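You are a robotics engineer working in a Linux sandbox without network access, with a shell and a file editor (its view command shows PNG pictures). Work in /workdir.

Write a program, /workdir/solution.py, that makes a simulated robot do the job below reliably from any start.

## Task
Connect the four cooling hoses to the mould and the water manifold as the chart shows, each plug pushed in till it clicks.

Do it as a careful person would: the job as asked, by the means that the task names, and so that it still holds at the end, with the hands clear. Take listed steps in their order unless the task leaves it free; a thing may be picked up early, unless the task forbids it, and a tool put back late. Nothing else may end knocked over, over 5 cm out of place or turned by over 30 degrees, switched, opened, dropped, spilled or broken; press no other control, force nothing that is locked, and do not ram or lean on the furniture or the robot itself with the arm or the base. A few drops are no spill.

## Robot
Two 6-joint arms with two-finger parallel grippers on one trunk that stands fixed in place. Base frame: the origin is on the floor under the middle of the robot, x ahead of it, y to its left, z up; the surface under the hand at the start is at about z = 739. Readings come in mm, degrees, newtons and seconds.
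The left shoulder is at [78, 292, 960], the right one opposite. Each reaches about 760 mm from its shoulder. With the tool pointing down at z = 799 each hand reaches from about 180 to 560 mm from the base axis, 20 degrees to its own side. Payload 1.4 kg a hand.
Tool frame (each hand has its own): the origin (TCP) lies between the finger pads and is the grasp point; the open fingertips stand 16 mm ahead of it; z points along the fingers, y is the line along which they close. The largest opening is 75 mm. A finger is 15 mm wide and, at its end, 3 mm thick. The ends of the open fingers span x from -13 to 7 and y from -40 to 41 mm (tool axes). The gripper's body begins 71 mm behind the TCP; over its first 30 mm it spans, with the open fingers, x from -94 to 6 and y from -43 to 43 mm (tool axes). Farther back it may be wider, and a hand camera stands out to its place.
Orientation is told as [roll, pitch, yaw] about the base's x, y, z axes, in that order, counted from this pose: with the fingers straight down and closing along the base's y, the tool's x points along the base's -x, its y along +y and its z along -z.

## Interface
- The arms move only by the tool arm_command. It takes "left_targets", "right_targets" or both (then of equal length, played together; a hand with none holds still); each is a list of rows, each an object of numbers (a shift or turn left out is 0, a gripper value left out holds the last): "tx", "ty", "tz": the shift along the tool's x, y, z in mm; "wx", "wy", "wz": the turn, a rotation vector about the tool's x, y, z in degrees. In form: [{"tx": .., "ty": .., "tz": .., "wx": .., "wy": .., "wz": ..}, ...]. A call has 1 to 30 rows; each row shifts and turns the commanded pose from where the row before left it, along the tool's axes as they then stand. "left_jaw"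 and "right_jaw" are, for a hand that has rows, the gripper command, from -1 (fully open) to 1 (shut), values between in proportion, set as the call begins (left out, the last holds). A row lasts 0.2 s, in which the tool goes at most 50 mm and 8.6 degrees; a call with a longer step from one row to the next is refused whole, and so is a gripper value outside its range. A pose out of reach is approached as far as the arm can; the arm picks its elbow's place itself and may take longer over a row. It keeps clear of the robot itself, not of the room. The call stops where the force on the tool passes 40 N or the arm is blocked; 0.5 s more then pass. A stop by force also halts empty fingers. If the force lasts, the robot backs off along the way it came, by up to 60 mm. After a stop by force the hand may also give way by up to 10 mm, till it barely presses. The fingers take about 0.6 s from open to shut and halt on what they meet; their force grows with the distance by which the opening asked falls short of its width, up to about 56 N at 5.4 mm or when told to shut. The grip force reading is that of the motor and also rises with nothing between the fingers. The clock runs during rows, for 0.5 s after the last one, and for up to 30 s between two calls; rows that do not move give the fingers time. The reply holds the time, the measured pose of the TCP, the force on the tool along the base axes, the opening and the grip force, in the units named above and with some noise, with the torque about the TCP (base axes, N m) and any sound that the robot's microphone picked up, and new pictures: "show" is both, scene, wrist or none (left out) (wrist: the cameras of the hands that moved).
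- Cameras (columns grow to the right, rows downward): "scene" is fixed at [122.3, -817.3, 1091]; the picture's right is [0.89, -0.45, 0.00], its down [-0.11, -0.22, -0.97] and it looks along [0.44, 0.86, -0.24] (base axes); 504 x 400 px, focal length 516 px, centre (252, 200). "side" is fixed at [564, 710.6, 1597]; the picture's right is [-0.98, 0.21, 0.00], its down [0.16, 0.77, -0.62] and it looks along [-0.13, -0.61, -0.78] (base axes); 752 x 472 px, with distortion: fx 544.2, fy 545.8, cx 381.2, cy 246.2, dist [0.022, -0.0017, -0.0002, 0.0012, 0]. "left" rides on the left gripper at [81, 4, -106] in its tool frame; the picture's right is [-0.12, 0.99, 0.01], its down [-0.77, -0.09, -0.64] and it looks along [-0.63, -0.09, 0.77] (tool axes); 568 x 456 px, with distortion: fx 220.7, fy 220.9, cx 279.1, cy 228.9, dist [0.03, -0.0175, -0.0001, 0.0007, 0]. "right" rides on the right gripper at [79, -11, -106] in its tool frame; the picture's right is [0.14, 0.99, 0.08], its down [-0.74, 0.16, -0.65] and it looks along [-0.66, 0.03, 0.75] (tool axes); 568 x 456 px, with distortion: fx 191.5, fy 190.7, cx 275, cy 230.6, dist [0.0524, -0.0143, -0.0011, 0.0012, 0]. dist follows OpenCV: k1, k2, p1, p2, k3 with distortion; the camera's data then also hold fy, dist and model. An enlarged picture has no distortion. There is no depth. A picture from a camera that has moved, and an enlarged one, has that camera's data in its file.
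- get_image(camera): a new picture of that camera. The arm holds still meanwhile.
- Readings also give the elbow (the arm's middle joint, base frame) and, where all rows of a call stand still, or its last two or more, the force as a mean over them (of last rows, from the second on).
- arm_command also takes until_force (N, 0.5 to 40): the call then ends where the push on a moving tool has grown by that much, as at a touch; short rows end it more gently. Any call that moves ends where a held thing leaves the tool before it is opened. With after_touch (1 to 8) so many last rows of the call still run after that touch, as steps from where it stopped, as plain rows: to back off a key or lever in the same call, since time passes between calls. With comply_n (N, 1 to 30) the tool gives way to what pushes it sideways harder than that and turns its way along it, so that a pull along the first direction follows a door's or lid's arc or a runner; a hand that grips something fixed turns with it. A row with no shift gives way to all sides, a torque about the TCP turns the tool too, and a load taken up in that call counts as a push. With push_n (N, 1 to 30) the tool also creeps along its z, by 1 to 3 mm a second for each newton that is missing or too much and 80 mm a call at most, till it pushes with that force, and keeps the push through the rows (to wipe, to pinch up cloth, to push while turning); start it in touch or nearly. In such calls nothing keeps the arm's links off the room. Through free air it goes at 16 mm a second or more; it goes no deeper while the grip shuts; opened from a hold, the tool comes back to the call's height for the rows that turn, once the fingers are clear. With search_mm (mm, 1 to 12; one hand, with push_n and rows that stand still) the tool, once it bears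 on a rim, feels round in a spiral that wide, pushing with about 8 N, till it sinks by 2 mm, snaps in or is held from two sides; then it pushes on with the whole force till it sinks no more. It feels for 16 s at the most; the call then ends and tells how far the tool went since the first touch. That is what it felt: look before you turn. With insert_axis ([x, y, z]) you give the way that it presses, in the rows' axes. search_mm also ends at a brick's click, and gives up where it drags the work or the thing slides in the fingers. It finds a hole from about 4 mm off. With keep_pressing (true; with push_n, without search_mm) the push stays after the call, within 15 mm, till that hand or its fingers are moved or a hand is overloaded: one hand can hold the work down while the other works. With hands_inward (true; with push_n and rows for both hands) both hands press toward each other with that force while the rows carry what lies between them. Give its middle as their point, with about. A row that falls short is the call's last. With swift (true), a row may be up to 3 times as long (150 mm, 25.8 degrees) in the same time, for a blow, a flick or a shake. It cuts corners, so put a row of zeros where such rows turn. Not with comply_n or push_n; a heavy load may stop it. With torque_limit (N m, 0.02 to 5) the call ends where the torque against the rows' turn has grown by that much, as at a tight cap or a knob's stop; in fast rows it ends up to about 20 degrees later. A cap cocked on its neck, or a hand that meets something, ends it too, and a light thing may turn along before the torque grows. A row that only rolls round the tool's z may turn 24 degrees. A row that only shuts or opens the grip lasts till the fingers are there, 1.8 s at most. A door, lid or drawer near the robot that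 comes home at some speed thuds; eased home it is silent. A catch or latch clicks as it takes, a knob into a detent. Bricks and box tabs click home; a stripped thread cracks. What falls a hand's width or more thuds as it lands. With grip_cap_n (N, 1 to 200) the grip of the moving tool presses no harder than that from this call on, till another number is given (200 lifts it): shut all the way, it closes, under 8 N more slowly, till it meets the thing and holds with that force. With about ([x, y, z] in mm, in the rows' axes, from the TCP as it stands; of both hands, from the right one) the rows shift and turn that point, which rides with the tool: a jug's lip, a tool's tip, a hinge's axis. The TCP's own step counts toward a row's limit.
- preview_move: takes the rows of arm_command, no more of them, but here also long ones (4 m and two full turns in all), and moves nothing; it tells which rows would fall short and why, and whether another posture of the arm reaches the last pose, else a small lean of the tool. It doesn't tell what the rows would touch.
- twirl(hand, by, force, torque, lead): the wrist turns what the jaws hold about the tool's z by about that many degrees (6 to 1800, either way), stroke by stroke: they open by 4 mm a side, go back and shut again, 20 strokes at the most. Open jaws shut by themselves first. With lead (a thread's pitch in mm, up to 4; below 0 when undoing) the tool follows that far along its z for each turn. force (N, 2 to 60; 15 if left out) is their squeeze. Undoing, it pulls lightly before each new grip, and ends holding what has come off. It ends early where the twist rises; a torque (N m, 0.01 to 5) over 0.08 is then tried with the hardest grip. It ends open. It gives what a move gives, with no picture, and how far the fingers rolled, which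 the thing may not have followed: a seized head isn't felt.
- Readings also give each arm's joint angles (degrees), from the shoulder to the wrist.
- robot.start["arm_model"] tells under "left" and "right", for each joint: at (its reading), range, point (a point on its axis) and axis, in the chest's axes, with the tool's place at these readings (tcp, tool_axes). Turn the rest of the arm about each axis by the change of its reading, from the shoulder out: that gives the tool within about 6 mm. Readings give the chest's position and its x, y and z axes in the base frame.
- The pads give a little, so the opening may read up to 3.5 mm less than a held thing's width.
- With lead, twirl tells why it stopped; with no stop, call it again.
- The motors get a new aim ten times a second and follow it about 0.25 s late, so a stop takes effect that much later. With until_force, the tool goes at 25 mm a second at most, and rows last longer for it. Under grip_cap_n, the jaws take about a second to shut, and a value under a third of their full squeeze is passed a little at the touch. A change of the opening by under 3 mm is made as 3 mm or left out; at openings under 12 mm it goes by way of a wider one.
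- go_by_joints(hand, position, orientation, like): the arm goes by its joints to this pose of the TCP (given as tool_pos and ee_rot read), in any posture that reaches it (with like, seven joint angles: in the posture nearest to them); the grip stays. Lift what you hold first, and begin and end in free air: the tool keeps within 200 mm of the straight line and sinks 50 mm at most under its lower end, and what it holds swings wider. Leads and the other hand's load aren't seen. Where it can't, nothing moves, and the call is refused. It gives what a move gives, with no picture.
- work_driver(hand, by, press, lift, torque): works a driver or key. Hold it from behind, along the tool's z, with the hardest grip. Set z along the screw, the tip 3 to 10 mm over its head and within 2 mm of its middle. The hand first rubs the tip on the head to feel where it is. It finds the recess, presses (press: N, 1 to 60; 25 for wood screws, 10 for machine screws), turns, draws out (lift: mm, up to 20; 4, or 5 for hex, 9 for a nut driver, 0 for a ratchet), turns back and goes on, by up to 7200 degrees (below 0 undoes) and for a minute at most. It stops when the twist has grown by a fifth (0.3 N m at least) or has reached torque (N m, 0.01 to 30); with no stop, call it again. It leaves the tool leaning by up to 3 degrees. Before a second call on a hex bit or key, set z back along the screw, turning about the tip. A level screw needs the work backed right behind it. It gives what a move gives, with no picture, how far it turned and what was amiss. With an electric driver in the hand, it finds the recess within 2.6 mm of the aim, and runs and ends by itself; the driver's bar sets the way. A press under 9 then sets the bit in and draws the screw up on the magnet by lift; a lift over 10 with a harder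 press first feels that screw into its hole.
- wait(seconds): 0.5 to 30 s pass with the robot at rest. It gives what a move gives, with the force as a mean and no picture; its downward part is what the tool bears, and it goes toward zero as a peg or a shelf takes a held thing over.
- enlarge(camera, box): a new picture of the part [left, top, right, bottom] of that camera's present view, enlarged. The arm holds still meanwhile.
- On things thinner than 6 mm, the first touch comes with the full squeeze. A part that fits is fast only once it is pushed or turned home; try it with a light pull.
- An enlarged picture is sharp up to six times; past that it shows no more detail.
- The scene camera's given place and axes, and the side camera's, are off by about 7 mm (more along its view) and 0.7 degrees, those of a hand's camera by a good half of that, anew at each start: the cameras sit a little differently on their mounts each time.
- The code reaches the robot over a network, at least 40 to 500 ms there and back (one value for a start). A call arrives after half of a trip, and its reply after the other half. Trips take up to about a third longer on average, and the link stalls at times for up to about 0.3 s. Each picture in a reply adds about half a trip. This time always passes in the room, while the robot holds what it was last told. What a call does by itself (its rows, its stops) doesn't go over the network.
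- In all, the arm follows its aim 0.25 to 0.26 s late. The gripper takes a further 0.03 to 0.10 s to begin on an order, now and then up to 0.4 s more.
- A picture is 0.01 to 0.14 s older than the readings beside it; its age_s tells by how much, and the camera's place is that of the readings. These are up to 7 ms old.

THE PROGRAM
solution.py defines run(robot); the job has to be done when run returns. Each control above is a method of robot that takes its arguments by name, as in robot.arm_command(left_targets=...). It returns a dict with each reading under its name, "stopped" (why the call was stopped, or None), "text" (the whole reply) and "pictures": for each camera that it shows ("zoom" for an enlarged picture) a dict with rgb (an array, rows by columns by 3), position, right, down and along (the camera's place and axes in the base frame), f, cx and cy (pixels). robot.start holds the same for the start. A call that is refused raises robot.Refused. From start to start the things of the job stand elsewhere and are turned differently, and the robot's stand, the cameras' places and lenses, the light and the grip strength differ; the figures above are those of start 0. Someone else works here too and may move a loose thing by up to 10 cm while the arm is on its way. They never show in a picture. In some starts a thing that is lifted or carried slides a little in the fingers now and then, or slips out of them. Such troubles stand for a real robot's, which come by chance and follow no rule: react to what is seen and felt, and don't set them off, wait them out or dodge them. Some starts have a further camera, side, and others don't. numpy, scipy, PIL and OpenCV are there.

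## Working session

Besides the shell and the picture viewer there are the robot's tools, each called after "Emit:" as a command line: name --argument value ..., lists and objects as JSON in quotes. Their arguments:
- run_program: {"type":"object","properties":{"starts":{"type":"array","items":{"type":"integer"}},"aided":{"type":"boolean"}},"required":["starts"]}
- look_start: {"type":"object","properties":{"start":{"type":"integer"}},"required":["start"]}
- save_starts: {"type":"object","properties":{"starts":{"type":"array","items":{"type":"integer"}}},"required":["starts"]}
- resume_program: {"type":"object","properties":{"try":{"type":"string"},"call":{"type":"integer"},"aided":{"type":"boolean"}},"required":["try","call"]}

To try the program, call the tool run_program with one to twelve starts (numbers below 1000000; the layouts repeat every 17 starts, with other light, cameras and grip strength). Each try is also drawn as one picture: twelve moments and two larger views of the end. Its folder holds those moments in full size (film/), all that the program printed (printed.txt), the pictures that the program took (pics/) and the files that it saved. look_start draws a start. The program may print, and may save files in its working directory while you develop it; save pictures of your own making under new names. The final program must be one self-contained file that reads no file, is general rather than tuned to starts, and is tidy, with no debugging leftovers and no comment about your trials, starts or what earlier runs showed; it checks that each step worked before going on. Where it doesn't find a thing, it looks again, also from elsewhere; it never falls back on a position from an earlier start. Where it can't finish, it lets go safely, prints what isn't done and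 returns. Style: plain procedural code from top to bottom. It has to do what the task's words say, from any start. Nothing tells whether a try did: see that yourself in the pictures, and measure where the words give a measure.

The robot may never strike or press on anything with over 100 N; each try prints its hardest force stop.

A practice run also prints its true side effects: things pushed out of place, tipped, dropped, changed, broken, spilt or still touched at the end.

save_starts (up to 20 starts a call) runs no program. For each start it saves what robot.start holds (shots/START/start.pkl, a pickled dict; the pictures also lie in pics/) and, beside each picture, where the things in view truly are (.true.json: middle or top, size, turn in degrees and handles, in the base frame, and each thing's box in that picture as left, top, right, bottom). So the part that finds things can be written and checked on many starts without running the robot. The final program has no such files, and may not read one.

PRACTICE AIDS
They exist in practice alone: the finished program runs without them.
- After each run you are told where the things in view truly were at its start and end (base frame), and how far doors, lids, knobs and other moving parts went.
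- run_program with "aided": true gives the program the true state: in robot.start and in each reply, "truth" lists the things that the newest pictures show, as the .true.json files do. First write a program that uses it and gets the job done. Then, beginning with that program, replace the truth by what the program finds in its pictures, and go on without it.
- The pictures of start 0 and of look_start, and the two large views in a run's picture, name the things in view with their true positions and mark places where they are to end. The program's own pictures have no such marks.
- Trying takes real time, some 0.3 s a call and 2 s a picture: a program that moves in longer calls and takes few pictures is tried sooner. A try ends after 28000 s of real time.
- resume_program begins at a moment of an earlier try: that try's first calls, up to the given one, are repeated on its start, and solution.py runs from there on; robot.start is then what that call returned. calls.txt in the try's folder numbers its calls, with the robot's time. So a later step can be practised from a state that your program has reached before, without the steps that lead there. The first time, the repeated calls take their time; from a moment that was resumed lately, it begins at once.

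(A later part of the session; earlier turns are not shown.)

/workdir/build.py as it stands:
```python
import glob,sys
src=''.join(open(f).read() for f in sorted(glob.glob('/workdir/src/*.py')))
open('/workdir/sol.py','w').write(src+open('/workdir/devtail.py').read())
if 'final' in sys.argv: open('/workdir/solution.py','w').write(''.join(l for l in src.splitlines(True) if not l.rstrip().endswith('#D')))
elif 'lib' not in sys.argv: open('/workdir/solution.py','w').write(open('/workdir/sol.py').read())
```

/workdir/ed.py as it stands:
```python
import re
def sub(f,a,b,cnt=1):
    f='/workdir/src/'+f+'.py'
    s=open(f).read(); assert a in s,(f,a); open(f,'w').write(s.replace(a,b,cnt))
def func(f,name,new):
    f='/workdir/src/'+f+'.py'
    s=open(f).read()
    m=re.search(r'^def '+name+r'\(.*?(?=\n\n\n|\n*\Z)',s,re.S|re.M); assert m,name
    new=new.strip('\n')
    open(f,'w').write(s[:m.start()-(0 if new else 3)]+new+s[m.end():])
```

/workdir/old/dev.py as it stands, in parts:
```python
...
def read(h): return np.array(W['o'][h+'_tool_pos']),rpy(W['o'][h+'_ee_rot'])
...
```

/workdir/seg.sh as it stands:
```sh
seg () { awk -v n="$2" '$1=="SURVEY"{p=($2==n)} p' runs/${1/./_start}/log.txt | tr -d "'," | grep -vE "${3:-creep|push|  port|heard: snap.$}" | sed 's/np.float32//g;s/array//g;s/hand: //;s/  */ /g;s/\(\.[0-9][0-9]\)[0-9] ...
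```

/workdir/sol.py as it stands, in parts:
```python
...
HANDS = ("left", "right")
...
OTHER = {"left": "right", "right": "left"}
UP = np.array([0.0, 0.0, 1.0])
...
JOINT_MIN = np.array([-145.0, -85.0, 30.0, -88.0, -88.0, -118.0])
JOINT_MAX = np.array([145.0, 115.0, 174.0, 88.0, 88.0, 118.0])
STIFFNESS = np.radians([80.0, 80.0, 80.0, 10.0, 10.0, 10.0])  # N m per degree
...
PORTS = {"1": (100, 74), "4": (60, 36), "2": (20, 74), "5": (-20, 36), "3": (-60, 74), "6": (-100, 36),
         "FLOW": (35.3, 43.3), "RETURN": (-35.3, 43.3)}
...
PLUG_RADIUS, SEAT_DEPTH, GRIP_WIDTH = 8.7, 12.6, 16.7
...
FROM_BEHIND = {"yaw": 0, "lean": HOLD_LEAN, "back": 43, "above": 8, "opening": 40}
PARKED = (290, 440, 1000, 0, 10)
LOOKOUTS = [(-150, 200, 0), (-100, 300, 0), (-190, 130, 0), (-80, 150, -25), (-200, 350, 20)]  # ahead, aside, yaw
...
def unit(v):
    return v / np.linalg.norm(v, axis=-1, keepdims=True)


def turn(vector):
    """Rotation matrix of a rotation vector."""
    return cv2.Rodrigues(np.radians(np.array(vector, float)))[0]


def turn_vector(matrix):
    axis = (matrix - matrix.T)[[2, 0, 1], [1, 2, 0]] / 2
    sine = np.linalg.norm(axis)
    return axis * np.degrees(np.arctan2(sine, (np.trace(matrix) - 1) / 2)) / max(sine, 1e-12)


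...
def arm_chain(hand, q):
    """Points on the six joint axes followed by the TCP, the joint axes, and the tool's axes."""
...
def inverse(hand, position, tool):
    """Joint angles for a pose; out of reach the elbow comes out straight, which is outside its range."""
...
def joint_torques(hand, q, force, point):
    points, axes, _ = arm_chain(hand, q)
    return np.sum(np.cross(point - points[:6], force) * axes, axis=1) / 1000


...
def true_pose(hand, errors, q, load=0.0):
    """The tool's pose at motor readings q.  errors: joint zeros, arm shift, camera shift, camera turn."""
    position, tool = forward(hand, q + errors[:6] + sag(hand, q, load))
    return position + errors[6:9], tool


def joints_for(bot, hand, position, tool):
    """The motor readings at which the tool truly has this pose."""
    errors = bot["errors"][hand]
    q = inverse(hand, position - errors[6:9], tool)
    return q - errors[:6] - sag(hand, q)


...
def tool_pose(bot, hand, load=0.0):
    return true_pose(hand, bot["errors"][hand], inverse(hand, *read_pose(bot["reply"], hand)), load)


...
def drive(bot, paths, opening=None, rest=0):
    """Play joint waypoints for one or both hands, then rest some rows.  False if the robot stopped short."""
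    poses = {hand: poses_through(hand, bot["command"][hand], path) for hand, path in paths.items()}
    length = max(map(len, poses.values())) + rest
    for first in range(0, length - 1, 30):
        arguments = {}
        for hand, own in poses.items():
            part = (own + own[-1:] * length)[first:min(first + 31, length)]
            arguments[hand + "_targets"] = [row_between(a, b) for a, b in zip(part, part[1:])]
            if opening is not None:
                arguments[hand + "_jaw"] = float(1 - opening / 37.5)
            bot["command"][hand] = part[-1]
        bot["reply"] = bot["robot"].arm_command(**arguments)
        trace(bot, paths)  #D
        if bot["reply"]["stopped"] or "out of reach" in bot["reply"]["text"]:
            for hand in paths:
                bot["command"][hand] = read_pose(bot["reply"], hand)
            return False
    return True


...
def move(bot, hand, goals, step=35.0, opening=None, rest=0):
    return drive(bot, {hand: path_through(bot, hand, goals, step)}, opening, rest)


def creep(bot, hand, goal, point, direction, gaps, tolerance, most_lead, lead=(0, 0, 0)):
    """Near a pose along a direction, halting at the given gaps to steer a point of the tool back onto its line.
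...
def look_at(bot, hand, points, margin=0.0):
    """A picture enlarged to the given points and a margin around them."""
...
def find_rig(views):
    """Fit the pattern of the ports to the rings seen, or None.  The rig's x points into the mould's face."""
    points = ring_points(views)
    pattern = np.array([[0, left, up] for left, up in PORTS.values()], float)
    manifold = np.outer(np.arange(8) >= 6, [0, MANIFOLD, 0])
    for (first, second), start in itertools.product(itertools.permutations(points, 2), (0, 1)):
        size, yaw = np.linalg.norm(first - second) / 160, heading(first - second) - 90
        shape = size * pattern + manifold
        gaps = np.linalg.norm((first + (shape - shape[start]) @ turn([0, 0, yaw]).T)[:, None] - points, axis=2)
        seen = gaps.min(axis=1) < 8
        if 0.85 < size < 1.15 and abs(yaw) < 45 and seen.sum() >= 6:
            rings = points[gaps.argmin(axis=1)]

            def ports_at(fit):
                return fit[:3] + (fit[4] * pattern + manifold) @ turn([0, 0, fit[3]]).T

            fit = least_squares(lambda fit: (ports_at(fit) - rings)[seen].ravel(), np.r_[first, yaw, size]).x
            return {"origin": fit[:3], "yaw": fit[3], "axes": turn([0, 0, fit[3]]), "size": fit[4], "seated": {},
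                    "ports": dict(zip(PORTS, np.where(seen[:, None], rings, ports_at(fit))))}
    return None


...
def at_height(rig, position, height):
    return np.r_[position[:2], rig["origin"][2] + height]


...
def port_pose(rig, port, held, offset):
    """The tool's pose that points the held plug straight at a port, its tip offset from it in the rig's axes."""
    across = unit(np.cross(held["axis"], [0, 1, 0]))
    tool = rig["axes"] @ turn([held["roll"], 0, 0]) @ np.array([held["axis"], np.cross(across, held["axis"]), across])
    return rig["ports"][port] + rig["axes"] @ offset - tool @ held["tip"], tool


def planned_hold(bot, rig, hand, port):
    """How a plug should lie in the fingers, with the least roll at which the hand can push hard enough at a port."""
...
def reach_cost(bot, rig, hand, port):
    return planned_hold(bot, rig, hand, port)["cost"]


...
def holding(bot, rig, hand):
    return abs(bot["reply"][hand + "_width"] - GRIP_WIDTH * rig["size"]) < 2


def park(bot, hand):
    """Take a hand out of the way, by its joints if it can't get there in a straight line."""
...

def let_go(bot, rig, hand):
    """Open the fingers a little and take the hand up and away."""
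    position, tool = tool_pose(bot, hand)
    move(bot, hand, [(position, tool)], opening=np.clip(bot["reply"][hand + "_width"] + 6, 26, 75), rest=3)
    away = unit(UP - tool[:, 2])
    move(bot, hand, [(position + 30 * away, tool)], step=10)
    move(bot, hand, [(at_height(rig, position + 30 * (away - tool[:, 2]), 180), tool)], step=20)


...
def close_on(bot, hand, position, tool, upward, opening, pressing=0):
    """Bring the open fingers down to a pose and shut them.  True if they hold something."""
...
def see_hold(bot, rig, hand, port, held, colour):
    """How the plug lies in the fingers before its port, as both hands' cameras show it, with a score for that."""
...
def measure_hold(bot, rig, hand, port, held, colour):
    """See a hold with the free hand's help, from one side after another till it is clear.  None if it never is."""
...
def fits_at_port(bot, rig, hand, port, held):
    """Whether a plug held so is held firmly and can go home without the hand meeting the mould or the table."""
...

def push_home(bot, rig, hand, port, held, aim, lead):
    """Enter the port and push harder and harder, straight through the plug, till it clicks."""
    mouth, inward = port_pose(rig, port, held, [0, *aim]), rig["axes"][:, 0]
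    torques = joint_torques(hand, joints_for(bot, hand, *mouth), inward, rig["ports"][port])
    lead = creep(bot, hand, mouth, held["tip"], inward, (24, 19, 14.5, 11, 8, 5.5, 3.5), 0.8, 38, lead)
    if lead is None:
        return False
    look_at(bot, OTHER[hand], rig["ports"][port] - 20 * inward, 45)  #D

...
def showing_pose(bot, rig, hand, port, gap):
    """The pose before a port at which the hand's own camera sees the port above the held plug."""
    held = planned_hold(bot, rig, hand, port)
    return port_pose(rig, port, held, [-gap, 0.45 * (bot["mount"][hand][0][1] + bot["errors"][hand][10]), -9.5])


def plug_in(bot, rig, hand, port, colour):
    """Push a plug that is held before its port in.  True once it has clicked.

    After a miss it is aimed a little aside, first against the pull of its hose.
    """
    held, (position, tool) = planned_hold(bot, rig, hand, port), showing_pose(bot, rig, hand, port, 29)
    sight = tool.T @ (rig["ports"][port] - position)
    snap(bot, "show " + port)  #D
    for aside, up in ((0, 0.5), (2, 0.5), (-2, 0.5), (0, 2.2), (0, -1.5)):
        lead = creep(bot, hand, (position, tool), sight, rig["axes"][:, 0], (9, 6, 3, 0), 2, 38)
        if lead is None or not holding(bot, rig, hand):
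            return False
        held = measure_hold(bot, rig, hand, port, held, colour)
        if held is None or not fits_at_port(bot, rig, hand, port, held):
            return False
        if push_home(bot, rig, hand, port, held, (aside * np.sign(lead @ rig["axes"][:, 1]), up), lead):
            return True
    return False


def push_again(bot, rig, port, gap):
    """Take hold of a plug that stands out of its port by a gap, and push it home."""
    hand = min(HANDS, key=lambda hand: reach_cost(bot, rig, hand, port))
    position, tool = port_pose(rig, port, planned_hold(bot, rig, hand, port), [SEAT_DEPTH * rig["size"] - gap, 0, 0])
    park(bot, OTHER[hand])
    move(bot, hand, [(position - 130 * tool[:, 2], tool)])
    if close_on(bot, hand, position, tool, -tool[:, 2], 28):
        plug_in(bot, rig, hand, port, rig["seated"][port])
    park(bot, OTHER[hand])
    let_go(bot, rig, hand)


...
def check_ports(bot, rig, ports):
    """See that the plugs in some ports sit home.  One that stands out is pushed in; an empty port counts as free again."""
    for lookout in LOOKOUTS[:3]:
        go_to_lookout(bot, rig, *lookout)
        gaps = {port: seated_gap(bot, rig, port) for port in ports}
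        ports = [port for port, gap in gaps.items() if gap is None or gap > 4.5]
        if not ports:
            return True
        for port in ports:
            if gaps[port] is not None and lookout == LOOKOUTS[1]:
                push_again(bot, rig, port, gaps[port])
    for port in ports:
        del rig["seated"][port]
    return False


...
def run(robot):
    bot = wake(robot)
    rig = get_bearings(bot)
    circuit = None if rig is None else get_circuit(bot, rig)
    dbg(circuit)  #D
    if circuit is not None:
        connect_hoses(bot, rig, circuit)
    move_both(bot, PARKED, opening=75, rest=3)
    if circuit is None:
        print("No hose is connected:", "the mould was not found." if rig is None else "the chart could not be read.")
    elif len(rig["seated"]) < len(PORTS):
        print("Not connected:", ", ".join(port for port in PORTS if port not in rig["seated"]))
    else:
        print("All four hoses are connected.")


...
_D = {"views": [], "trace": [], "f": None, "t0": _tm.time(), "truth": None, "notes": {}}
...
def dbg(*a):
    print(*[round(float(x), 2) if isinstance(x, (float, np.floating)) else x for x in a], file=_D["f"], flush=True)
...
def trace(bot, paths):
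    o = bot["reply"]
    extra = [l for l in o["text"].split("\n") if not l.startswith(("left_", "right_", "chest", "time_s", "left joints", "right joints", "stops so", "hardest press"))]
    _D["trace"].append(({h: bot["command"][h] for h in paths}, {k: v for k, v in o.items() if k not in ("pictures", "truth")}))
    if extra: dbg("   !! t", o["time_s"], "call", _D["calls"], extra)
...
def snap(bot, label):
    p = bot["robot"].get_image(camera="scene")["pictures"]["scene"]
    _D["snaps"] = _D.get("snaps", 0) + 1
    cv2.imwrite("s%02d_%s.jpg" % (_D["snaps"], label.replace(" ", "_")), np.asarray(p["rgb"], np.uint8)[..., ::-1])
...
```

```bash
cd /workdir && cat > b1.py <<'E'
hand, port = "right", "FLOW"
held = see_hold(bot, rig, hand, port, planned_hold(bot, rig, hand, port), "blue")
pc, Rc = true_pose(hand, bot["errors"][hand], inverse(hand, *bot["command"][hand]))
lead = pc - showing_pose(bot, rig, hand, port, 29)[0]
mouth, inward = port_pose(rig, port, held, [0, 0, 0.5]), rig["axes"][:, 0]
q = joints_for(bot, hand, *mouth)
torques = joint_torques(hand, q, inward, rig["ports"][port])
twists = arm_chain(hand, q)[1] @ rig["axes"][:, 1:]
lead = creep(bot, hand, mouth, held["tip"], inward, (24, 19, 14.5, 11, 8, 5.5, 3.5), 0.8, 38, lead)
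look_at(bot, OTHER[hand], rig["ports"][port] - 20 * inward, 45)
def press(depths, forces, wiggle=0):
    path = [joints_for(bot, hand, mouth[0] + lead + depth * inward, mouth[1]) + (force * torques + twists @ [w.real, w.imag]) / STIFFNESS
            for depth, force, w in np.broadcast(depths, forces, wiggle)]
    ok = drive(bot, {hand: np.clip(path, JOINT_MIN, JOINT_MAX)})
    position, tool = tool_pose(bot, hand, -np.ravel(forces)[-1] * torques)
    dbg(np.ravel(forces)[-1], np.round(np.ravel(wiggle)[-1], 2), ok, (position + tool @ held["tip"] - rig["ports"][port]) @ rig["axes"], turn_vector(tool @ mouth[1].T) @ rig["axes"], bot["reply"][hand + "_contact_force"], np.linalg.norm(bot["command"][hand][0] - bot["reply"][hand + "_tool_pos"]))
    return ok and "snap" not in bot["reply"]["text"]
def tip_at(force):
    position, tool = tool_pose(bot, hand, -force * torques)
    return (position + tool @ held["tip"] - rig["ports"][port]) @ rig["axes"]
press(np.arange(-1, 5), 0)
dbg(lead)
for force in range(3, 22, 3):
    if not press(np.clip(tip_at(0)[0], 4, 20), [force - 1.5, force, force]): return
for w in 0.4 * np.exp(1j * np.radians(np.arange(0, 721, 45))):
    if not press(np.clip(tip_at(0)[0], 4, 20), [21], w): return
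E
CALL=519 python3 res.py 021_start6 "{'2':'yellow','6':'yellow','3':'green','5':'green'}" b1.py
```

```text
time at that call 814.2
```

Emit:
resume_program --try "021_start6" --call 519 --aided true

```text
start 6: the program ran to its end; ended at 834 s after 21 calls; force stops 0; side effects: cw blue b is still touched; picture: runs/023_start6/film.png
truly, at the start (base frame, mm): blue hose middle [349.0, -17.0, 747.0]; blue hose plug middle [359.0, 267.0, 752.0], turned 11.0 degrees; blue hose plug middle [303.0, -297.0, 752.0], turned -12.0 degrees; red hose middle [388.0, -174.0, 747.0]; red hose plug middle [406.0, 100.0, 752.0], turned -10.0 degrees; red hose plug middle [401.0, -448.0, 752.0], turned -179.0 degrees; yellow hose middle [486.0, 106.0, 748.0]; yellow hose plug middle [479.0, 251.0, 752.0], turned 19.0 degrees; yellow hose plug middle [464.0, -42.0, 752.0], turned 172.0 degrees; green hose middle [467.0, -405.0, 752.0]; green hose plug middle [458.0, -266.0, 752.0], turned -179.0 degrees; green hose plug middle [479.0, -533.0, 752.0], turned -36.0 degrees
truly, at the end (base frame, mm): blue hose middle [369.0, -123.0, 758.0]; blue hose plug middle [434.0, 141.0, 752.0], turned -24.0 degrees; blue hose plug middle [468.0, -322.0, 789.0], turned 160.0 degrees; red hose middle [361.0, -181.0, 747.0]; red hose plug middle [395.0, 89.0, 752.0], turned -16.0 degrees; red hose plug middle [396.0, -448.0, 752.0], turned -163.0 degrees; yellow hose middle [418.0, -111.0, 782.0]; yellow hose plug middle [486.0, -182.0, 781.0], turned 70.0 degrees; yellow hose plug middle [501.0, -60.0, 820.0], turned -127.0 degrees; green hose middle [416.0, -119.0, 792.0]; green hose plug middle [491.0, -142.0, 820.0], turned 80.0 degrees; green hose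 plug middle [496.0, -100.0, 783.0], turned -96.0 degrees; cooling chart middle [755.0, -346.0, 866.0], turned -94.0 degrees
```

```bash
cd /workdir && grep -v creep runs/023_start6/log.txt | cut -c1-200
```

```text
  port 0 0.92 [-0.  -2.   1.4]
  port 1 0.92 [0.  1.4 0.8]
  hold 0 0.69 [43.   0.4 -9.8] [ 0.4 -2.9]
0 0 True [ 1.6 -0.9  0.7] [-1.7 -2.3 -1.6] [-1.4, 0.4, 0.6] 11.01
[ -2.6   7.  -10. ]
3.0 0 True [ 2.6 -1.   0.3] [-1.8 -2.5 -1.3] [-4.2, -0.6, 0.2] 22.02
6.0 0 True [ 3.6 -1.   0.3] [-1.9 -2.6 -1.1] [-8.0, -0.1, 0.0] 45.51
9.0 0 True [ 5.  -1.4  0.4] [-2.1 -2.3 -1. ] [-4.5, 0.7, -3.0] 70.74
12.0 0 True [ 5.7 -1.4  0.2] [-2.3 -2.4 -0.8] [-12.4, 0.8, 0.5] 97.48
15.0 0 True [ 6.6 -2.7  0.3] [-2.5 -2.3 -0.8] [-9.7, 1.8, -3.3] 123.31
18.0 0 True [ 7.4 -2.9 -0.1] [-2.7 -2.  -0.5] [-19.2, 1.9, 2.2] 149.36
21.0 0 True [ 8.  -2.8 -0.1] [-2.7 -1.8 -0.4] [-21.8, 2.5, 0.6] 175.02
21 (0.4+0j) True [ 8.  -2.6 -1.2] [-2.8 -1.3 -0.2] [-21.3, 2.0, 4.5] 163.3
   !! t 833.8 call 21 ['heard: snap']
21 (0.28+0.28j) True [10.6 -1.5 -0.4] [-3.1 -1.8  0.7] [-20.6, 0.8, 1.7] 165.31
real time 28.27 cpu 0.52 calls 21
```

```bash
cd /workdir && python3 - <<'E'
s=open('b1.py').read()
s=s[:s.index('for w in 0.4')]
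s+='''def truth():
    look_at(bot, OTHER[hand], rig["ports"][port] - 20 * inward, 45)
    dbg("TRUTH", [t["centre"] for t in _D["truth"] if t["name"] == "blue hose plug"])
circle = 0.35 * np.exp(1j * np.radians(np.arange(0, 360, 60)))
truth()
press(np.clip(tip_at(force)[0], 0, 20), np.linspace(force, 0, 8))
truth()
for f in (-2, -4, -7, -10, -13):
    press(tip_at(0)[0], f, circle)
    truth()
    if tip_at(0)[0] < 3: break
press(np.linspace(tip_at(0)[0], -20, 8), 0)
lead = creep(bot, hand, mouth, held["tip"], inward, (24, 19, 14.5, 11, 8, 5.5, 3.5), 0.8, 38, lead)
press(np.arange(-1, 5), 0)
for force in range(3, 22, 3):
    if not press(np.clip(tip_at(0)[0], 4, 20), [force - 1.5] + [force] * 5, circle * (force > 12)): break
truth()
press(np.clip(tip_at(force)[0], 0, 20), np.linspace(force, 0, 8))
truth()
for f in (-4, -7, -10, -13, -16):
    press(tip_at(0)[0], f, circle)
    truth()
    if tip_at(0)[0] < 3: break
'''
open('b2.py','w').write(s)
E
CALL=519 python3 res.py 021_start6 "{'2':'yellow','6':'yellow','3':'green','5':'green'}" b2.py
```

```text
time at that call 814.2
```

Emit:
resume_program --try "021_start6" --call 519 --aided true

```text
start 6: the program ran to its end; ended at 877 s after 58 calls; force stops 0; side effects: cw blue b is still touched; picture: runs/024_start6/film.png
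truly, at the start (base frame, mm): blue hose middle [349.0, -17.0, 747.0]; blue hose plug middle [359.0, 267.0, 752.0], turned 11.0 degrees; blue hose plug middle [303.0, -297.0, 752.0], turned -12.0 degrees; red hose middle [388.0, -174.0, 747.0]; red hose plug middle [406.0, 100.0, 752.0], turned -10.0 degrees; red hose plug middle [401.0, -448.0, 752.0], turned -179.0 degrees; yellow hose middle [486.0, 106.0, 748.0]; yellow hose plug middle [479.0, 251.0, 752.0], turned 19.0 degrees; yellow hose plug middle [464.0, -42.0, 752.0], turned 172.0 degrees; green hose middle [467.0, -405.0, 752.0]; green hose plug middle [458.0, -266.0, 752.0], turned -179.0 degrees; green hose plug middle [479.0, -533.0, 752.0], turned -36.0 degrees
truly, at the end (base frame, mm): blue hose middle [346.0, -117.0, 752.0]; blue hose plug middle [434.0, 140.0, 752.0], turned -26.0 degrees; blue hose plug middle [424.0, -320.0, 770.0], turned -142.0 degrees; red hose middle [360.0, -181.0, 747.0]; red hose plug middle [392.0, 90.0, 752.0], turned -16.0 degrees; red hose plug middle [395.0, -448.0, 752.0], turned -162.0 degrees; yellow hose middle [418.0, -111.0, 782.0]; yellow hose plug middle [486.0, -182.0, 781.0], turned 70.0 degrees; yellow hose plug middle [501.0, -60.0, 820.0], turned -127.0 degrees; green hose middle [416.0, -119.0, 792.0]; green hose plug middle [491.0, -142.0, 820.0], turned 80.0 degrees; green hose plug middle [496.0, -100.0, 783.0], turned -96.0 degrees; cooling chart middle [755.0, -346.0, 866.0], turned -94.0 degrees
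```

```bash
cd /workdir && grep -v creep runs/024_start6/log.txt | cut -c1-200
```

```text
  port 0 0.92 [-0.  -2.   1.4]
  port 1 0.92 [0.  1.4 0.8]
  hold 0 0.69 [43.   0.4 -9.8] [ 0.4 -2.9]
0 0 True [ 1.8 -0.9  0.5] [-1.6 -2.2 -1.4] [-2.2, -0.2, 0.5] 10.73
[-3.   6.6 -9.9]
3.0 0 True [ 2.5 -0.9  0.4] [-1.7 -2.1 -1.2] [-3.6, -0.6, 0.3] 21.48
6.0 0 True [ 3.5 -1.5  0.4] [-1.9 -2.3 -0.8] [-5.3, 1.1, -0.4] 45.33
9.0 0 True [ 5.8 -0.4  0.2] [-2.  -2.7 -0.7] [-7.9, 0.8, 1.3] 69.91
12.0 0 True [ 6.4 -2.1  0.4] [-2.2 -2.2 -0.7] [-12.5, 1.3, -0.1] 97.15
15.0 0 True [ 6.8 -2.6 -0.2] [-2.3 -2.2 -0.7] [-16.2, 1.2, 0.8] 123.83
18.0 0 True [ 7.2 -2.6 -0.1] [-2.5 -1.9 -0.4] [-18.5, 1.3, -0.1] 149.32
21.0 0 True [ 7.9 -2.4 -0.2] [-2.6 -2.  -0.3] [-22.3, 1.3, 0.2] 174.83
TRUTH [[434.0, 141.0, 752.0], [466.0, -321.0, 788.0]]
0.0 0 True [ 8.7 -0.6  0.9] [-2.1 -2.4 -0.7] [-1.0, -0.4, -1.1] 11.7
TRUTH [[434.0, 141.0, 752.0], [466.0, -321.0, 788.0]]
-2 (0.18-0.3j) True [ 8.8 -2.   0.8] [-1.4 -2.  -1.8] [2.7, -0.7, 1.6] 30.86
TRUTH [[434.0, 141.0, 752.0], [466.0, -321.0, 788.0]]
-4 (0.18-0.3j) True [ 9.  -1.2  1.2] [-1.3 -2.4 -1.9] [4.7, -1.0, -0.6] 47.54
TRUTH [[434.0, 141.0, 752.0], [465.0, -321.0, 788.0]]
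-7 (0.18-0.3j) True [ 8.6 -0.5  1. ] [-0.8 -2.3 -2. ] [6.3, -0.2, 1.9] 71.7
TRUTH [[434.0, 141.0, 752.0], [465.0, -321.0, 788.0]]
-10 (0.18-0.3j) True [ 9.1 -0.8  2.2] [-0.4 -3.1 -2.3] [11.5, -0.8, 0.2] 97.76
TRUTH [[433.0, 141.0, 752.0], [465.0, -321.0, 788.0]]
-13 (0.18-0.3j) True [-61.2  -9.5 -39.8] [-2.5 11.4 -3.3] [1.0, -0.4, 5.3] 48.66
TRUTH [[435.0, 140.0, 752.0], [392.0, -320.0, 752.0]]
0 0 True [-19.9   0.7  -1.1] [-1.4 -2.7 -1.3] [-1.2, 0.7, 0.4] 8.83
0 0 True [-0.8 -0.5 -0.2] [-1.6 -1.6 -1.2] [-1.3, 0.4, -0.3] 8.87
3.0 0j True [-1.  -0.3 -0.3] [-1.7 -1.4 -1.1] [-3.7, 0.9, 0.4] 26.46
6.0 0j True [-1.  -0.2 -0.4] [-1.8 -1.4 -0.9] [-6.8, 0.6, -1.1] 51.08
9.0 0j True [-1.3 -0.9 -0.4] [-2.1 -1.5 -0.6] [-8.0, 1.3, -1.0] 76.73
12.0 0j True [-1.  -0.9 -0.8] [-2.3 -1.5 -0.3] [-13.8, 0.3, 0.0] 102.0
15.0 (0.18-0.3j) True [-1.5 -2.  -1.1] [-1.8 -1.4 -1.4] [-12.9, 1.5, -1.1] 121.6
18.0 (0.18-0.3j) True [-1.8 -2.4 -1.4] [-1.8 -1.3 -1.2] [-17.7, 2.2, -0.3] 147.17
21.0 (0.18-0.3j) True [-1.4 -2.4 -1.3] [-2.2 -1.1 -0.9] [-21.4, 2.3, -0.2] 171.91
TRUTH [[433.0, 140.0, 752.0], [457.0, -319.0, 789.0]]
0.0 0 True [-1.3  0.  -0.7] [-1.7 -1.7 -1.2] [2.6, -0.2, -1.8] 7.81
TRUTH [[433.0, 140.0, 752.0], [456.0, -320.0, 788.0]]
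-4 (0.18-0.3j) True [-31.9  -7.  -19.7] [-2.2  4.4 -2.9] [-0.3, 0.5, -0.6] 11.73
TRUTH [[434.0, 140.0, 752.0], [424.0, -320.0, 770.0]]
real time 83.38 cpu 0.79 calls 58
```

```bash
cd /workdir && cp -r src old/src021 && cat src/f_plan.py
```

```text
# ---------------------------------------------------------------- choosing what to do

def hand_points(bot, hand, pose, opening):
    """Points on the outside of a hand's fingers, body and camera."""
    depths = [-62, -42, -20, 0, 13.7]
    z, share, side = (grid.ravel() for grid in np.meshgrid(np.linspace(-62, 13.7, 14), np.linspace(0, 1, 5), [-1, 1]))
    front, thickness = np.interp(z, depths, [-85, -50, -33, -17, -6]), np.interp(z, depths, [26, 20, 12, 6, 2.5])
    fingers = np.c_[FINGERTIP[0] + share * (front - FINGERTIP[0]), side * (opening / 2 + thickness), z]
    body = np.mgrid[-94:6:8j, -44:44:7j, -115:-71:4j].reshape(3, -1).T
    eye, axes = bot["mount"][hand]
    camera = eye - 12 * axes[:, 2] + 23 * unit(np.mgrid[-1:1:4j, -1:1:4j, -1:1:4j].reshape(3, -1).T)
    return pose[0] + np.vstack([fingers, body, camera]) @ pose[1].T


def leeway(bot, hand, pose):
    """How many degrees a pose leaves to the joints' ends, or millimetres to the robot's trunk if those are fewer."""
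    return min(joint_room(joints_for(bot, hand, *pose)), box_gap(hand_points(bot, hand, pose, 40), *TRUNK).min() - 8)


def grasp_pose(rig, plug, grasp):
    """The tool's pose for a grasp of a plug, and the direction from which it comes."""
    axes = axes_along(plug["axis"], grasp["roll"])
    tool = axes @ attitude(grasp["yaw"], grasp["lean"])
    position = plug["tip"] + axes @ [-grasp["back"] * rig["size"], 0, grasp["above"]]
    corners = np.array([[x, y * (grasp["opening"] / 2 + 2.5), FINGERTIP[2]] for x in (-6, 6.5) for y in (-1, 1)])
    sunk = max(-in_rig(rig, position + corners @ tool.T)[:, 2].min(), 0)
    return position + axes[:, 2] * sunk, tool, axes[:, 2]


def crowding(plug, opening):
    """How much of the places where the fingers come down beside a plug is taken by hoses or plugs, from 0 to 1."""
    view, axes = plug["view"], axes_along(plug["axis"])
    aside = np.linspace(9, opening / 2 + 4, 8)
    back, left = np.meshgrid(np.arange(-48, -24, 3), np.r_[-aside, aside])
    points = plug["tip"] + np.dstack([back, left, np.full(back.shape, -3)]) @ axes.T
    beside = np.abs(unit(np.cross(points - view["eye"], plug["axis"])) @ (plug["tip"] - view["eye"])) > 10.5
    return np.sum(sample(any_colour(view), project(view, points)) * beside) / (beside.sum() + 1)


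def tightness(bot, rig, hand, plug, grasp, margin, rubbing=0.0):
    """What a grasp of a lying plug costs by coming near the arm's limits, the rig or its hoses; infinite if too near.

    The fingertips alone may rub on something by so many millimetres.
    """
    position, tool, upward = grasp_pose(rig, plug, grasp)
    room = min(leeway(bot, hand, (position + lift * upward, tool)) for lift in (0, 57))
    if room < 1 + 2 * margin:
        return np.inf
    points = hand_points(bot, hand, (position, tool), grasp["opening"])
    swept = points + np.array([0, 20, 40, 62])[:, None, None] * upward
    gaps = np.minimum(clearance(rig, swept).min(axis=0) - margin, box_gap(in_rig(rig, points), *BENCH))
    if np.any(gaps < np.interp((points - position) @ tool[:, 2], [-70, -25, -10], [5, 1, 1 - rubbing])):
        return np.inf
    return max(5 - gaps.min(), 0) * 1.5 + max(14 - room, 0) / 3 + 3 * max(2 - hose_gap(rig, points), 0)


def best_grasp(bot, rig, hand, plug, ready, margin=0.0):
    """The cheapest grasp of a lying plug as (cost, grasp); with ready, only such that it can go straight into a port."""
    holds = [(0, HOLD_LEAN, HOLD_BACK)] if ready else [(0, 33, 34), (0, 15, 30), (0, 0, 28), (180, 0, 26), (180, 25, 22)]
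    rolls = (0, 8, -8, 16, -16) + (() if ready else (23, -23, 30, -30, 38, -38))
    openings = {width: (30 - width) / 8 + 40 * crowding(plug, width) for width in (30, 22)}
    best = (np.inf, None)
    for roll, (yaw, lean, back), opening in itertools.product(rolls, holds, openings):
        grasp = {"yaw": yaw, "lean": lean, "roll": roll, "back": back, "above": 7, "opening": opening}
        cost = (roll / 10) ** 2 + openings[opening] + yaw / 90
        if cost < best[0]:
            cost += tightness(bot, rig, hand, plug, grasp, margin, 0 if ready else 9)
        if cost < best[0]:
            best = (cost, grasp)
    return best


def hose_grip(bot, rig, hand, line):
    """The best grip of a traced hose, or None: far out and facing its end, yet above all that lies on the table.

    The hand can't turn fully toward the robot, so it may stand askew by an angle through which it first bends the hose.
    """
    grips = itertools.product(range(9, len(line) - 2), (0, 15, 30, 40, 50, 60), (0, 10, 20, 30, 40))
    for i, skew, lean in sorted(grips, key=lambda grip: -8 * grip[0] + abs(grip[1] - 15) + grip[2]):
        axes = turn([0, 0, SIDE[hand] * skew]) @ axes_along(unit(line[i + 2] - line[i - 2]))
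        tool = axes @ attitude(0, lean)
        height = in_rig(rig, line[i])[2]
        position = at_height(rig, line[i] + 3 * tool[:, 0], max(height - 6, 22))
        if height > 18 and min(leeway(bot, hand, (position + lift * UP, tool)) for lift in (0, 60)) > 3:
            return {"position": position, "tool": tool, "lean": lean, "skew": skew, "length": 8 * i}
    return None


def in_free_air(bot, rig, hand, pose):
    points = hand_points(bot, hand, pose, 45)
    return leeway(bot, hand, pose) > 3 and clearance(rig, points).min() > 15 and in_rig(rig, points)[:, 2].min() > 18


def grasp_in_air(bot, rig, hand, plug, grasp, shunned=None):
    """Like grasp_pose, for a plug in the air and with the hand rolled about it as far as need be.  None if none fits."""
    for roll in (0, 15, -15, 30, -30):
        position, tool, upward = grasp_pose(rig, plug, dict(grasp, roll=roll))
        poses = [(position + lift * upward, tool) for lift in (0, 30, 57)]
        points = np.vstack([hand_points(bot, hand, pose, grasp["opening"]) for pose in poses])
        if all(in_free_air(bot, rig, hand, pose) for pose in poses) and (shunned is None or cdist(points, shunned).min() > 22):
            return position, tool, upward
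    return None


def passing_poses(bot, rig, hand, plug):
    """The grasps by which the other hand takes a plug from the front and this one takes it back from behind, or None."""
    holder = hand_points(bot, hand, tool_pose(bot, hand), 8)
    for tilt in (0, 6, 12):
        front = grasp_in_air(bot, rig, OTHER[hand], plug, dict(FROM_THE_FRONT, lean=FROM_THE_FRONT["lean"] - tilt), holder)
        behind = grasp_in_air(bot, rig, hand, plug, dict(FROM_BEHIND, lean=FROM_BEHIND["lean"] + tilt))
        if front is not None and behind is not None:
            return front, behind
    return None


def port_pose(rig, port, held, offset):
    """The tool's pose that points the held plug straight at a port, its tip offset from it in the rig's axes."""
    across = unit(np.cross(held["axis"], [0, 1, 0]))
    tool = rig["axes"] @ turn([held["roll"], 0, 0]) @ np.array([held["axis"], np.cross(across, held["axis"]), across])
    return rig["ports"][port] + rig["axes"] @ offset - tool @ held["tip"], tool


def planned_hold(bot, rig, hand, port):
    """How a plug should lie in the fingers, with the least roll at which the hand can push hard enough at a port."""
    tool = attitude(0, HOLD_LEAN)
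    for roll in (0, 8, 15, 22):
        held = {"tip": tool.T @ [HOLD_BACK * rig["size"], 0, -8], "axis": tool.T @ [1, 0, 0], "roll": -SIDE[hand] * roll}
        q = joints_for(bot, hand, *port_pose(rig, port, held, [SEAT_DEPTH + 3, 0, 0]))
        pushing = q + joint_torques(hand, q, 28 * rig["axes"][:, 0], rig["ports"][port]) / STIFFNESS
        if min(joint_room(q) - 6, joint_room(pushing)) > 0:
            return dict(held, cost=abs(q[0]) / 15 + roll / 1.5)
    return dict(held, cost=np.inf)


def reach_cost(bot, rig, hand, port):
    return planned_hold(bot, rig, hand, port)["cost"]


def port_left(rig, port):
    return in_rig(rig, rig["ports"][port])[1]


def port_turns(rig, circuit):
    """Each free port's turn in the order in which the hoses least hinder each other.

    Short hoses come first, one by one, the wider loop before the one within it.  Then the long ones are made fast
    at the manifold, so that neither can push the other off the table.  Inner ports go before outer ones.
    """
    ranks = {}
    for colour, ends in circuit.items():
        for port in set(ends) - set(rig["seated"]):
            if is_short(rig, ends):
                ranks[port] = (colour not in rig["seated"].values(), port_left(rig, ends[1]) - port_left(rig, ends[0]))
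            else:
                ranks[port] = (2 + (port == ends[0]), abs(port_left(rig, port) - MANIFOLD / 2))
    return {port: sorted(set(ranks.values())).index(rank) for port, rank in ranks.items()}


def closing_cost(bot, rig, hand, first, second):
    """How awkward it is for a hand to bring the free end of the hose in one port round to another."""
    return reach_cost(bot, rig, hand, second) + 35 * (SIDE[hand] * (port_left(rig, second) - port_left(rig, first)) > 0)


def hose_steps(bot, rig, ends, plugs, turns):
    """The steps that would get one hose on, each with a cost.  Unless ready, a step only lays a plug anew."""
    free, short = [port for port in ends if port in turns], is_short(rig, ends)
    for plug, port in itertools.product(plugs[:len(free)], free):
        other, (ahead, left, _) = ends[port == ends[0]], in_rig(rig, middle_of(plug))
        step = {"plug": plug, "port": port, "other": other, "short": short, "anchor": None, "least_left": -np.inf}
        cost = 40 * turns[port] + 20 * (1 - plug["scores"][0])
        laying_cost = cost + 12
        if other in rig["seated"]:
            step["anchor"] = anchor_at(rig, other)
        elif short:
            cost += min(closing_cost(bot, rig, hand, port, other) for hand in HANDS) - PORTS[port][1] / 15
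            laying_cost = cost + 12
        else:
            mates = [mate for mate in plugs[:2] if mate is not plug]
            if (left > in_rig(rig, middle_of(mates[0]))[1] if mates else plug["axis"][1] > 0) != (port == ends[0]):
                continue
            if port == ends[0]:
                step["least_left"] = port_left(rig, other) + 500
                if ahead < -140 or left < step["least_left"] - 60:
                    laying_cost = 40 * turns[other] - 16
        if step["anchor"] is None and ahead < EDGE + 25:
            laying_cost = -19
        yield cost, dict(step, ready=True)
        if not short or step["anchor"] is None:
            yield laying_cost, dict(step, ready=False)


def hose_options(bot, rig, ends, plugs, turns):
    """Each hand's ways to get one hose on, with their costs.  A step without a plug fetches a free end by its hose."""
    for (cost, step), hand in itertools.product(hose_steps(bot, rig, ends, plugs, turns), HANDS):
        grasp_cost, grasp = best_grasp(bot, rig, hand, step["plug"], step["ready"], 2.5 * step["ready"])
        cost += grasp_cost + abs(SIDE[hand] * step["plug"]["tip"][1] - SHOULDER[1]) / 200
        cost += reach_cost(bot, rig, hand, step["port"]) if step["ready"] else 0
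        yield cost, dict(step, hand=hand, grasp=grasp, place=middle_of(step["plug"]))
    for (other, port), hand in itertools.product((ends, ends[::-1]), HANDS):
        if is_short(rig, ends) and other in rig["seated"] and port in turns:
            anchor = anchor_at(rig, other)
            yield (40 * turns[port] + 5 + closing_cost(bot, rig, hand, other, port),
                   {"plug": None, "port": port, "other": other, "short": True, "anchor": anchor, "ready": True,
                    "hand": hand, "place": anchor})


def laying_places(rig, step):
    """Where a plug might be laid, as (cost, middle, axes): well inside the table, with its hose along the edge."""
    plug, anchor = step["plug"], step["anchor"]
    side = 1 if plug["axis"] @ rig["axes"][:, 1] > 0 else -1
    for ahead, shift, swing in itertools.product((-60, -80, -100, -120), range(-300, 301, 20), range(-30, 41, 10)):
        left, axes = in_rig(rig, middle_of(plug))[1] + shift, turn([0, 0, rig["yaw"] + side * (90 - swing)])
        middle = from_rig(rig, [ahead, left, PLUG_RADIUS + 1])
        pushed_back = max((middle_of(plug) - middle) @ axes[:, 0], 0)
        if anchor is None:
            safe = -175 < in_rig(rig, middle - (250 if step["short"] else 150) * axes[:, 0])[0] < -30
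        else:
            safe = np.linalg.norm(middle - anchor) < 480
        if safe and on_bench(rig, middle, 30):
            distance = np.linalg.norm(middle - middle_of(plug))
            unchanged = distance < 25 and axes[:, 0] @ plug["axis"] > 0.97
            yield (distance + 150 * unchanged + 2 * pushed_back + 2 * abs(swing) + 3 * max(step["least_left"] - left, 0),
                   middle, axes)


def plug_at(middle, axis):
    return {"tip": middle + 27 * axis, "axis": axis}


def can_take(bot, rig, hand, middle, axis, spring):
    """Whether a hand could take a plug from a place to a port, even if its hose springs back by some degrees."""
    sprung = [(turn([0, 0, angle]) @ axis, shift / 2) for angle, shift in itertools.product({-spring, spring}, repeat=2)]
    return all(tightness(bot, rig, hand, plug_at(middle + (30 + shift) * new - 30 * axis, new), READY, 2.5) < 9
               for new, shift in sprung)


def laying_pose(bot, rig, views, step):
    """The cost and the tool's pose of laying a plug in a free place from which a hand can take it when its turn comes."""
    hand, plug, later = step["hand"], step["plug"], dict(rig, seated=step["earlier"])
    costs, middles, frames = map(np.array, zip(*laying_places(rig, step)))
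    patches = middles[:, None] + np.mgrid[-36:24:11j, -25:25:11j, -5:-5:1j].reshape(3, -1).T @ frames.transpose(0, 2, 1)
    taken = np.max([sample(any_colour(view) - 0.7 * colour_maps(view)[plug["colour"]], project(view, patches))
                    for view in views], axis=0)
    costs += 1000 * np.mean(taken * (np.linalg.norm(np.cross(patches - plug["tip"], plug["axis"]), axis=2) > 13), axis=1)
    reach = {taker: reach_cost(bot, rig, taker, step["port"]) for taker in HANDS}
    outlooks = sorted((extra + 40 * (cost - min(reach.values())), taker, spring) for taker, cost in reach.items()
                      for extra, spring in ((0, 16), (100, 10), (250, 5), (500, 0)) if cost < np.inf)
    best = 3000, grasp_pose(rig, plug, step["grasp"])[:2]
    for i in np.argsort(costs):
        if costs[i] > best[0]:
            break
        pose = grasp_pose(rig, plug_at(middles[i], frames[i, :, 0]), dict(step["grasp"], roll=0))[:2]
        points = hand_points(bot, hand, pose, 30)
        if leeway(bot, hand, pose) < 3 or clearance(rig, points).min() < 8 or hose_gap(later, points) < 12:
            continue
        for extra, taker, spring in outlooks + [(1500, None, 0)]:
            if costs[i] + extra < best[0] and (not taker or can_take(bot, later, taker, middles[i], frames[i, :, 0], spring)):
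                best = costs[i] + extra, pose
                _D["lay"] = round(best[0]), in_rig(rig, middles[i]), round(heading(frames[i, :, 0])), taker, spring  #D
    return best


def choose_step(bot, rig, circuit, views, plugs, setbacks):
    """The easiest next step, or None.  What has gone wrong before counts as harder."""
    options, turns, best = [], port_turns(rig, circuit), (np.inf, None)
    for colour, ends in circuit.items():
        for cost, step in hose_options(bot, rig, ends, [plug for plug in plugs if plug["colour"] == colour], turns):
            cost += sum(3 + 4 * (setback["hand"] == step["hand"]) + 5 * (setback["ready"] == step["ready"])
                        for setback in setbacks if np.linalg.norm(setback["place"] - step["place"]) < 30)
            step["earlier"] = {port: hose for hose in circuit for port in circuit[hose]
                               if turns.get(port, -1) < turns[step["port"]]}
            options.append((cost, step))
    dbg("options", [(round(c), o["port"], o["hand"][0], o["ready"], round(in_rig(rig, o["place"])[1])) for c, o in sorted(options, key=lambda option: option[0])[:6] if c < np.inf])  #D
    for cost, step in sorted(options, key=lambda option: option[0]):
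        if cost < best[0] and not step["ready"]:
            _D["lay"] = None  #D
            cost += laying_pose(bot, rig, views, step)[0] / 40
            dbg("  lay", step["port"], step["hand"][0], in_rig(rig, step["place"]), _D["lay"])  #D
        if cost < best[0]:
            best = cost, step
    return best[1]
```

```bash
cd /workdir && cat > e4.py <<'E'
from ed import *
func('g_act','push_home','''def held_tip(bot, rig, hand, port, held, load=0.0):
    """Where the tip of a held plug is from a port, in the rig's axes."""
    position, tool = tool_pose(bot, hand, load)
    return (position + tool @ held["tip"] - rig["ports"][port]) @ rig["axes"]


def push_home(bot, rig, hand, port, held, mouth):
    """Push a plug on from the pose at its port's mouth, harder and harder.  True if it clicked.

    The soft joints are wound up so that the force runs straight through the plug, which is rocked lest it bind.
    """
    inward, q = rig["axes"][:, 0], joints_for(bot, hand, *mouth)
    pushing = joint_torques(hand, q, inward, rig["ports"][port])
    rocking = np.array([turn(angle * inward) @ UP * (0 < angle <= 360) for angle in range(0, 421, 60)]) @ arm_chain(hand, q)[1].T

    def press(depths, torques):
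        path = np.array([joints_for(bot, hand, mouth[0] + depth * inward, mouth[1]) for depth in np.atleast_1d(depths)])
        return drive(bot, {hand: np.clip(path + torques / STIFFNESS, JOINT_MIN, JOINT_MAX)})

    bot["clicked"] = False
    if not press(np.arange(min(held_tip(bot, rig, hand, port, held)[0] + 2, 4), 4.5), 0):
        return False
    dbg("  entered", held_tip(bot, rig, hand, port, held))  #D
    for force, twist in PUSHES:
        going = press(np.clip(held_tip(bot, rig, hand, port, held)[0], 4, 20), force * pushing + twist * rocking)
        tip = held_tip(bot, rig, hand, port, held, -force * pushing)
        felt = np.linalg.norm(bot["reply"][hand + "_contact_force"])
        dbg("  push", force, tip, felt)  #D
        missed = (force >= 12 and tip[0] < 3) or (force >= 15 and tip[0] < 4.4) or np.linalg.norm(tip[1:]) > 12
        if bot["clicked"] or missed or felt > 35 or not (going and holding(bot, rig, hand)):
            break
    if not bot["reply"]["stopped"]:
        press(np.clip(tip[0], 0, 20), np.linspace(force * pushing, 0, 8))
    dbg("  eased", held_tip(bot, rig, hand, port, held), bot["clicked"], force)  #D
    return bot["clicked"]
''')
func('g_act','plug_in','''def plug_in(bot, rig, hand, port, colour):
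    """Put a plug that is held before its port in.  True if it clicked or at least sticks there.

    After a miss it is aimed a little aside, first against the pull of its hose.
    """
    held, (position, tool) = planned_hold(bot, rig, hand, port), showing_pose(bot, rig, hand, port, 29)
    sight, inward = tool.T @ (rig["ports"][port] - position), rig["axes"][:, 0]
    snap(bot, "show " + port)  #D
    for aside, up in ((0, 0.5), (2, 0.5), (-2, 0.5), (0, 2.2), (0, -1.5)):
        lead = creep(bot, hand, (position, tool), sight, inward, (9, 6, 3, 0), 2, 38)
        if lead is None or not holding(bot, rig, hand):
            return False
        held = measure_hold(bot, rig, hand, port, held, colour)
        if held is None or not fits_at_port(bot, rig, hand, port, held):
            return False
        mouth, axes = port_pose(rig, port, held, [0, aside * np.sign(lead @ rig["axes"][:, 1]), up])
        lead = creep(bot, hand, (mouth, axes), held["tip"], inward, (24, 19, 14.5, 11, 8, 5.5, 3.5), 0.8, 38, lead)
        if lead is None:
            return False
        dbg("  aimed", look_at(bot, OTHER[hand], rig["ports"][port] - 20 * inward, 45)["n"], aside, up, lead)  #D
        if push_home(bot, rig, hand, port, held, (mouth + lead, axes)):
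            return True
        move(bot, hand, [(mouth + lead - 20 * inward, axes)], step=4)
        if held_tip(bot, rig, hand, port, held)[0] > -2:
            dbg("  STUCK", held_tip(bot, rig, hand, port, held))  #D
            rig["unlatched"].add(port)
            return True
    return False
''')
func('g_act','push_again','''def push_again(bot, rig, hand, port, gap):
    """Take fresh holds of a plug that stands out of its port by a gap, and push it till it clicks."""
    held, depth = planned_hold(bot, rig, hand, port), SEAT_DEPTH * rig["size"] - gap
    position, tool = port_pose(rig, port, held, [depth, 0, 0])
    move(bot, hand, [(at_height(rig, position - 45 * tool[:, 2], 180), tool)])
    for _ in range(3):
        if close_on(bot, hand, position, tool, unit(UP - tool[:, 2]), 27) and holding(bot, rig, hand):
            here, axes = tool_pose(bot, hand)
            mouth = here - depth * rig["axes"][:, 0]
            if push_home(bot, rig, hand, port, {"tip": axes.T @ (rig["ports"][port] - mouth)}, (mouth, axes)):
                rig["unlatched"].discard(port)
        let_go(bot, rig, hand)
        if port not in rig["unlatched"]:
            break
''')
sub('a_head','PARKED = ','''# The pushes that seat a plug: (force, rocking torque in N m).
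PUSHES = [(3, 0), (6, 0.1), (9, 0.15), (12, 0.2), (15, 0.25), (18, 0.3), (20, 0.35), (21, 0.45), (21, 0.6), (23, 0.35)]
PARKED = ''')
sub('b_kin','''        trace(bot, paths)  #D
''','''        trace(bot, paths)  #D
        if any(sound in bot["reply"]["text"] for sound in ("snap", "click")):
            bot["clicked"] = True
''')
sub('d_rig','''"size": fit[4], "seated": {},
                    "ports": dict(zip(PORTS, np.where(seen[:, None], rings, ports_at(fit))))}''','''"size": fit[4],
                    "ports": dict(zip(PORTS, np.where(seen[:, None], rings, ports_at(fit)))), "seated": {}, "unlatched": set()}''')
sub('z_run','''                push_again(bot, rig, port, gaps[port])
''','''                hand = min(HANDS, key=lambda hand: reach_cost(bot, rig, hand, port))
                park(bot, OTHER[hand])
                push_again(bot, rig, hand, port, gaps[port])
''')
sub('z_run','''        del rig["seated"][port]
''','''        del rig["seated"][port]
        rig["unlatched"].discard(port)
''')
sub('z_run','''    let_go(bot, rig, hand)
    snap(''','''    let_go(bot, rig, hand)
    if step["port"] in rig["unlatched"]:
        push_again(bot, rig, hand, step["port"], 4)
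    snap(''')
sub('z_run','''    elif len(rig["seated"]) < len(PORTS):
        print("Not connected:", ", ".join(port for port in PORTS if port not in rig["seated"]))''','''    elif len(rig["seated"]) < len(PORTS) or rig["unlatched"]:
        print("Not connected:", ", ".join(port for port in PORTS if port not in rig["seated"] or port in rig["unlatched"]))''')
E
python3 e4.py && sed -i 's/dict(L\[.notes.\]\[.rig.\],seated={})/dict(L["notes"]["rig"],seated={},unlatched=set())/' res.py && grep -n "unlatched" res.py; grep -n "" runs/021_start9/calls.txt | sed -n 312,336p | cut -c1-60 | tr '\n' ';'; . ./seg.sh; W=200; for s in "021.4 113" "021.4 144" "021.5 155" "021.5 183" "021.6 59" "021.6 193" "021.28 140"; do seg $s "creep|SURV|options|above"; done
```

```text
7:blob=base64.b64encode(pickle.dumps((st,L['notes']['errors'],dict(L["notes"]["rig"],seated={},unlatched=set())))).decode()
312:312 501.9 s arm_command;313:313 506.6 s arm_command;314:314 508.0 s arm_command;315:315 512.3 s arm_command;316:316 514.6 s arm_command;317:317 514.7 s get_image;318:318 515.7 s arm_command;319:319 516.5 s arm_command;320:320 517.8 s arm_command;321:321 519.3 s arm_command;322:322 520.3 s arm_command;323:323 521.2 s arm_command;324:324 525.2 s arm_command;325:325 525.4 s enlarge;326:326 525.6 s enlarge;327:327 527.0 s arm_command;328:328 528.0 s arm_command;329:329 529.3 s arm_command;330:330 530.6 s arm_command;331:331 531.6 s arm_command;332:332 532.7 s arm_command;333:333 533.6 s arm_command;334:334 533.8 s enlarge;335:335 535.7 s arm_command;336:336 537.0 s arm_command; behind 118 [ -84.2 -295.8 8.4] 2.16 0.99 0.72 [0 35.0 0 44.0 7 30]
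 shut 119 [-0.8 0.3 -2.2] [-0.8 -2.7 -1.8] 16.2
 !! t 634.2 call 386 [stopped in row 6 (right hand): the held thing left the tool; the commanded pose is now the measured one]
STEP - FLOW right ready False
 behind 149 [ -85.5 -342.2 9.8] 1.88 1.0 0.73 [0 35.0 0 44.0 7 30]
 shut 150 [-0.8 1.1 -0.8] [-0.8 -2.5 -0.6] 16.4
 !! t 858.2 call 517 [stopped in row 5 (right hand): the held thing left the tool; the commanded pose is now the measured one]
STEP - RETURN right ready False
 behind 160 [-156.3 158.2 9.8] 1.57 0.66 0.66 [0 35.0 0 44.0 7 22]
 shut 161 [-2.6 -0.8 -0.4] [-2.8 -0.3 0.1] 16.2
 !! t 907.1 call 590 [heard: thud stopped in row 6 (right hand): the held thing left the tool; the commanded pose is now the measured one]
STEP - 4 right ready False
 seated RETURN [(0.59 1.6) (0.61 -0.4)]
 behind 188 [-112.1 242.3 7.5] 1.87 0.99 0.74 [0 35.0 0 44.0 7 30]
 shut 189 [-0.9 0.6 -0.3] [-0.8 2.7 -0.2] 16.5
 !! t 1060.4 call 702 [stopped in row 4 (left hand): the held thing left the tool; the commanded pose is now the measured one]
STEP - 1 left ready False
 seated FLOW [(0.65 -0.7) (0.47 -0.2)]
 lay 6 l [-77.5 326. 9.9] (317 ([-80. 246. 9.7]) 62 right 16)
 behind 64 [-56. 2.7 8. ] 3.62 0.94 0.7 [0 35.0 0 44.0 7 30]
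 shut 65 [-1.5 -0.2 -0.1] [-1.2 0.7 -0.2] 17.1
 !! t 148.8 call 114 [stopped in row 4 (left hand): the held thing left the tool; the commanded pose is now the measured one]
STEP - 2 left ready False
 behind 202 [-118.1 249.1 10.8] 1.71 0.97 0.74 [0 35.0 0 44.0 7 30]
 shut 203 [-1. -0.9 -0.5] [-0.9 1.3 -0.2] 17.1
 !! t 1103.6 call 722 [stopped in row 5 (left hand): the held thing left the tool; the commanded pose is now the measured one]
STEP - 1 left ready False
 behind 145 [ -70. -374.8 10.4] 1.65 1.0 0.67 [0 35.0 0 44.0 7 30]
 shut 146 [-0.7 -1.2 -0.7] [-0.6 -5. -0.4] 16.7
 !! t 820.2 call 511 [stopped in row 5 (right hand): the held thing left the tool; the commanded pose is now the measured one]
STEP - RETURN right ready False
```

```bash
cd /workdir && cat > b3.py <<'E'
hand, port = "right", "5"
ok = plug_in(bot, rig, hand, port, "green")
dbg("plug_in", ok, rig["unlatched"])
park(bot, "left")
rig["seated"][port] = "green"
let_go(bot, rig, hand)
if port in rig["unlatched"]:
    push_again(bot, rig, hand, port, 4)
dbg(rig["unlatched"], check_ports(bot, rig, [port]))
E
CALL=317 python3 res.py 021_start9 "{'2':'yellow','6':'yellow','3':'green'}" b3.py
```

```text
time at that call 514.6
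```

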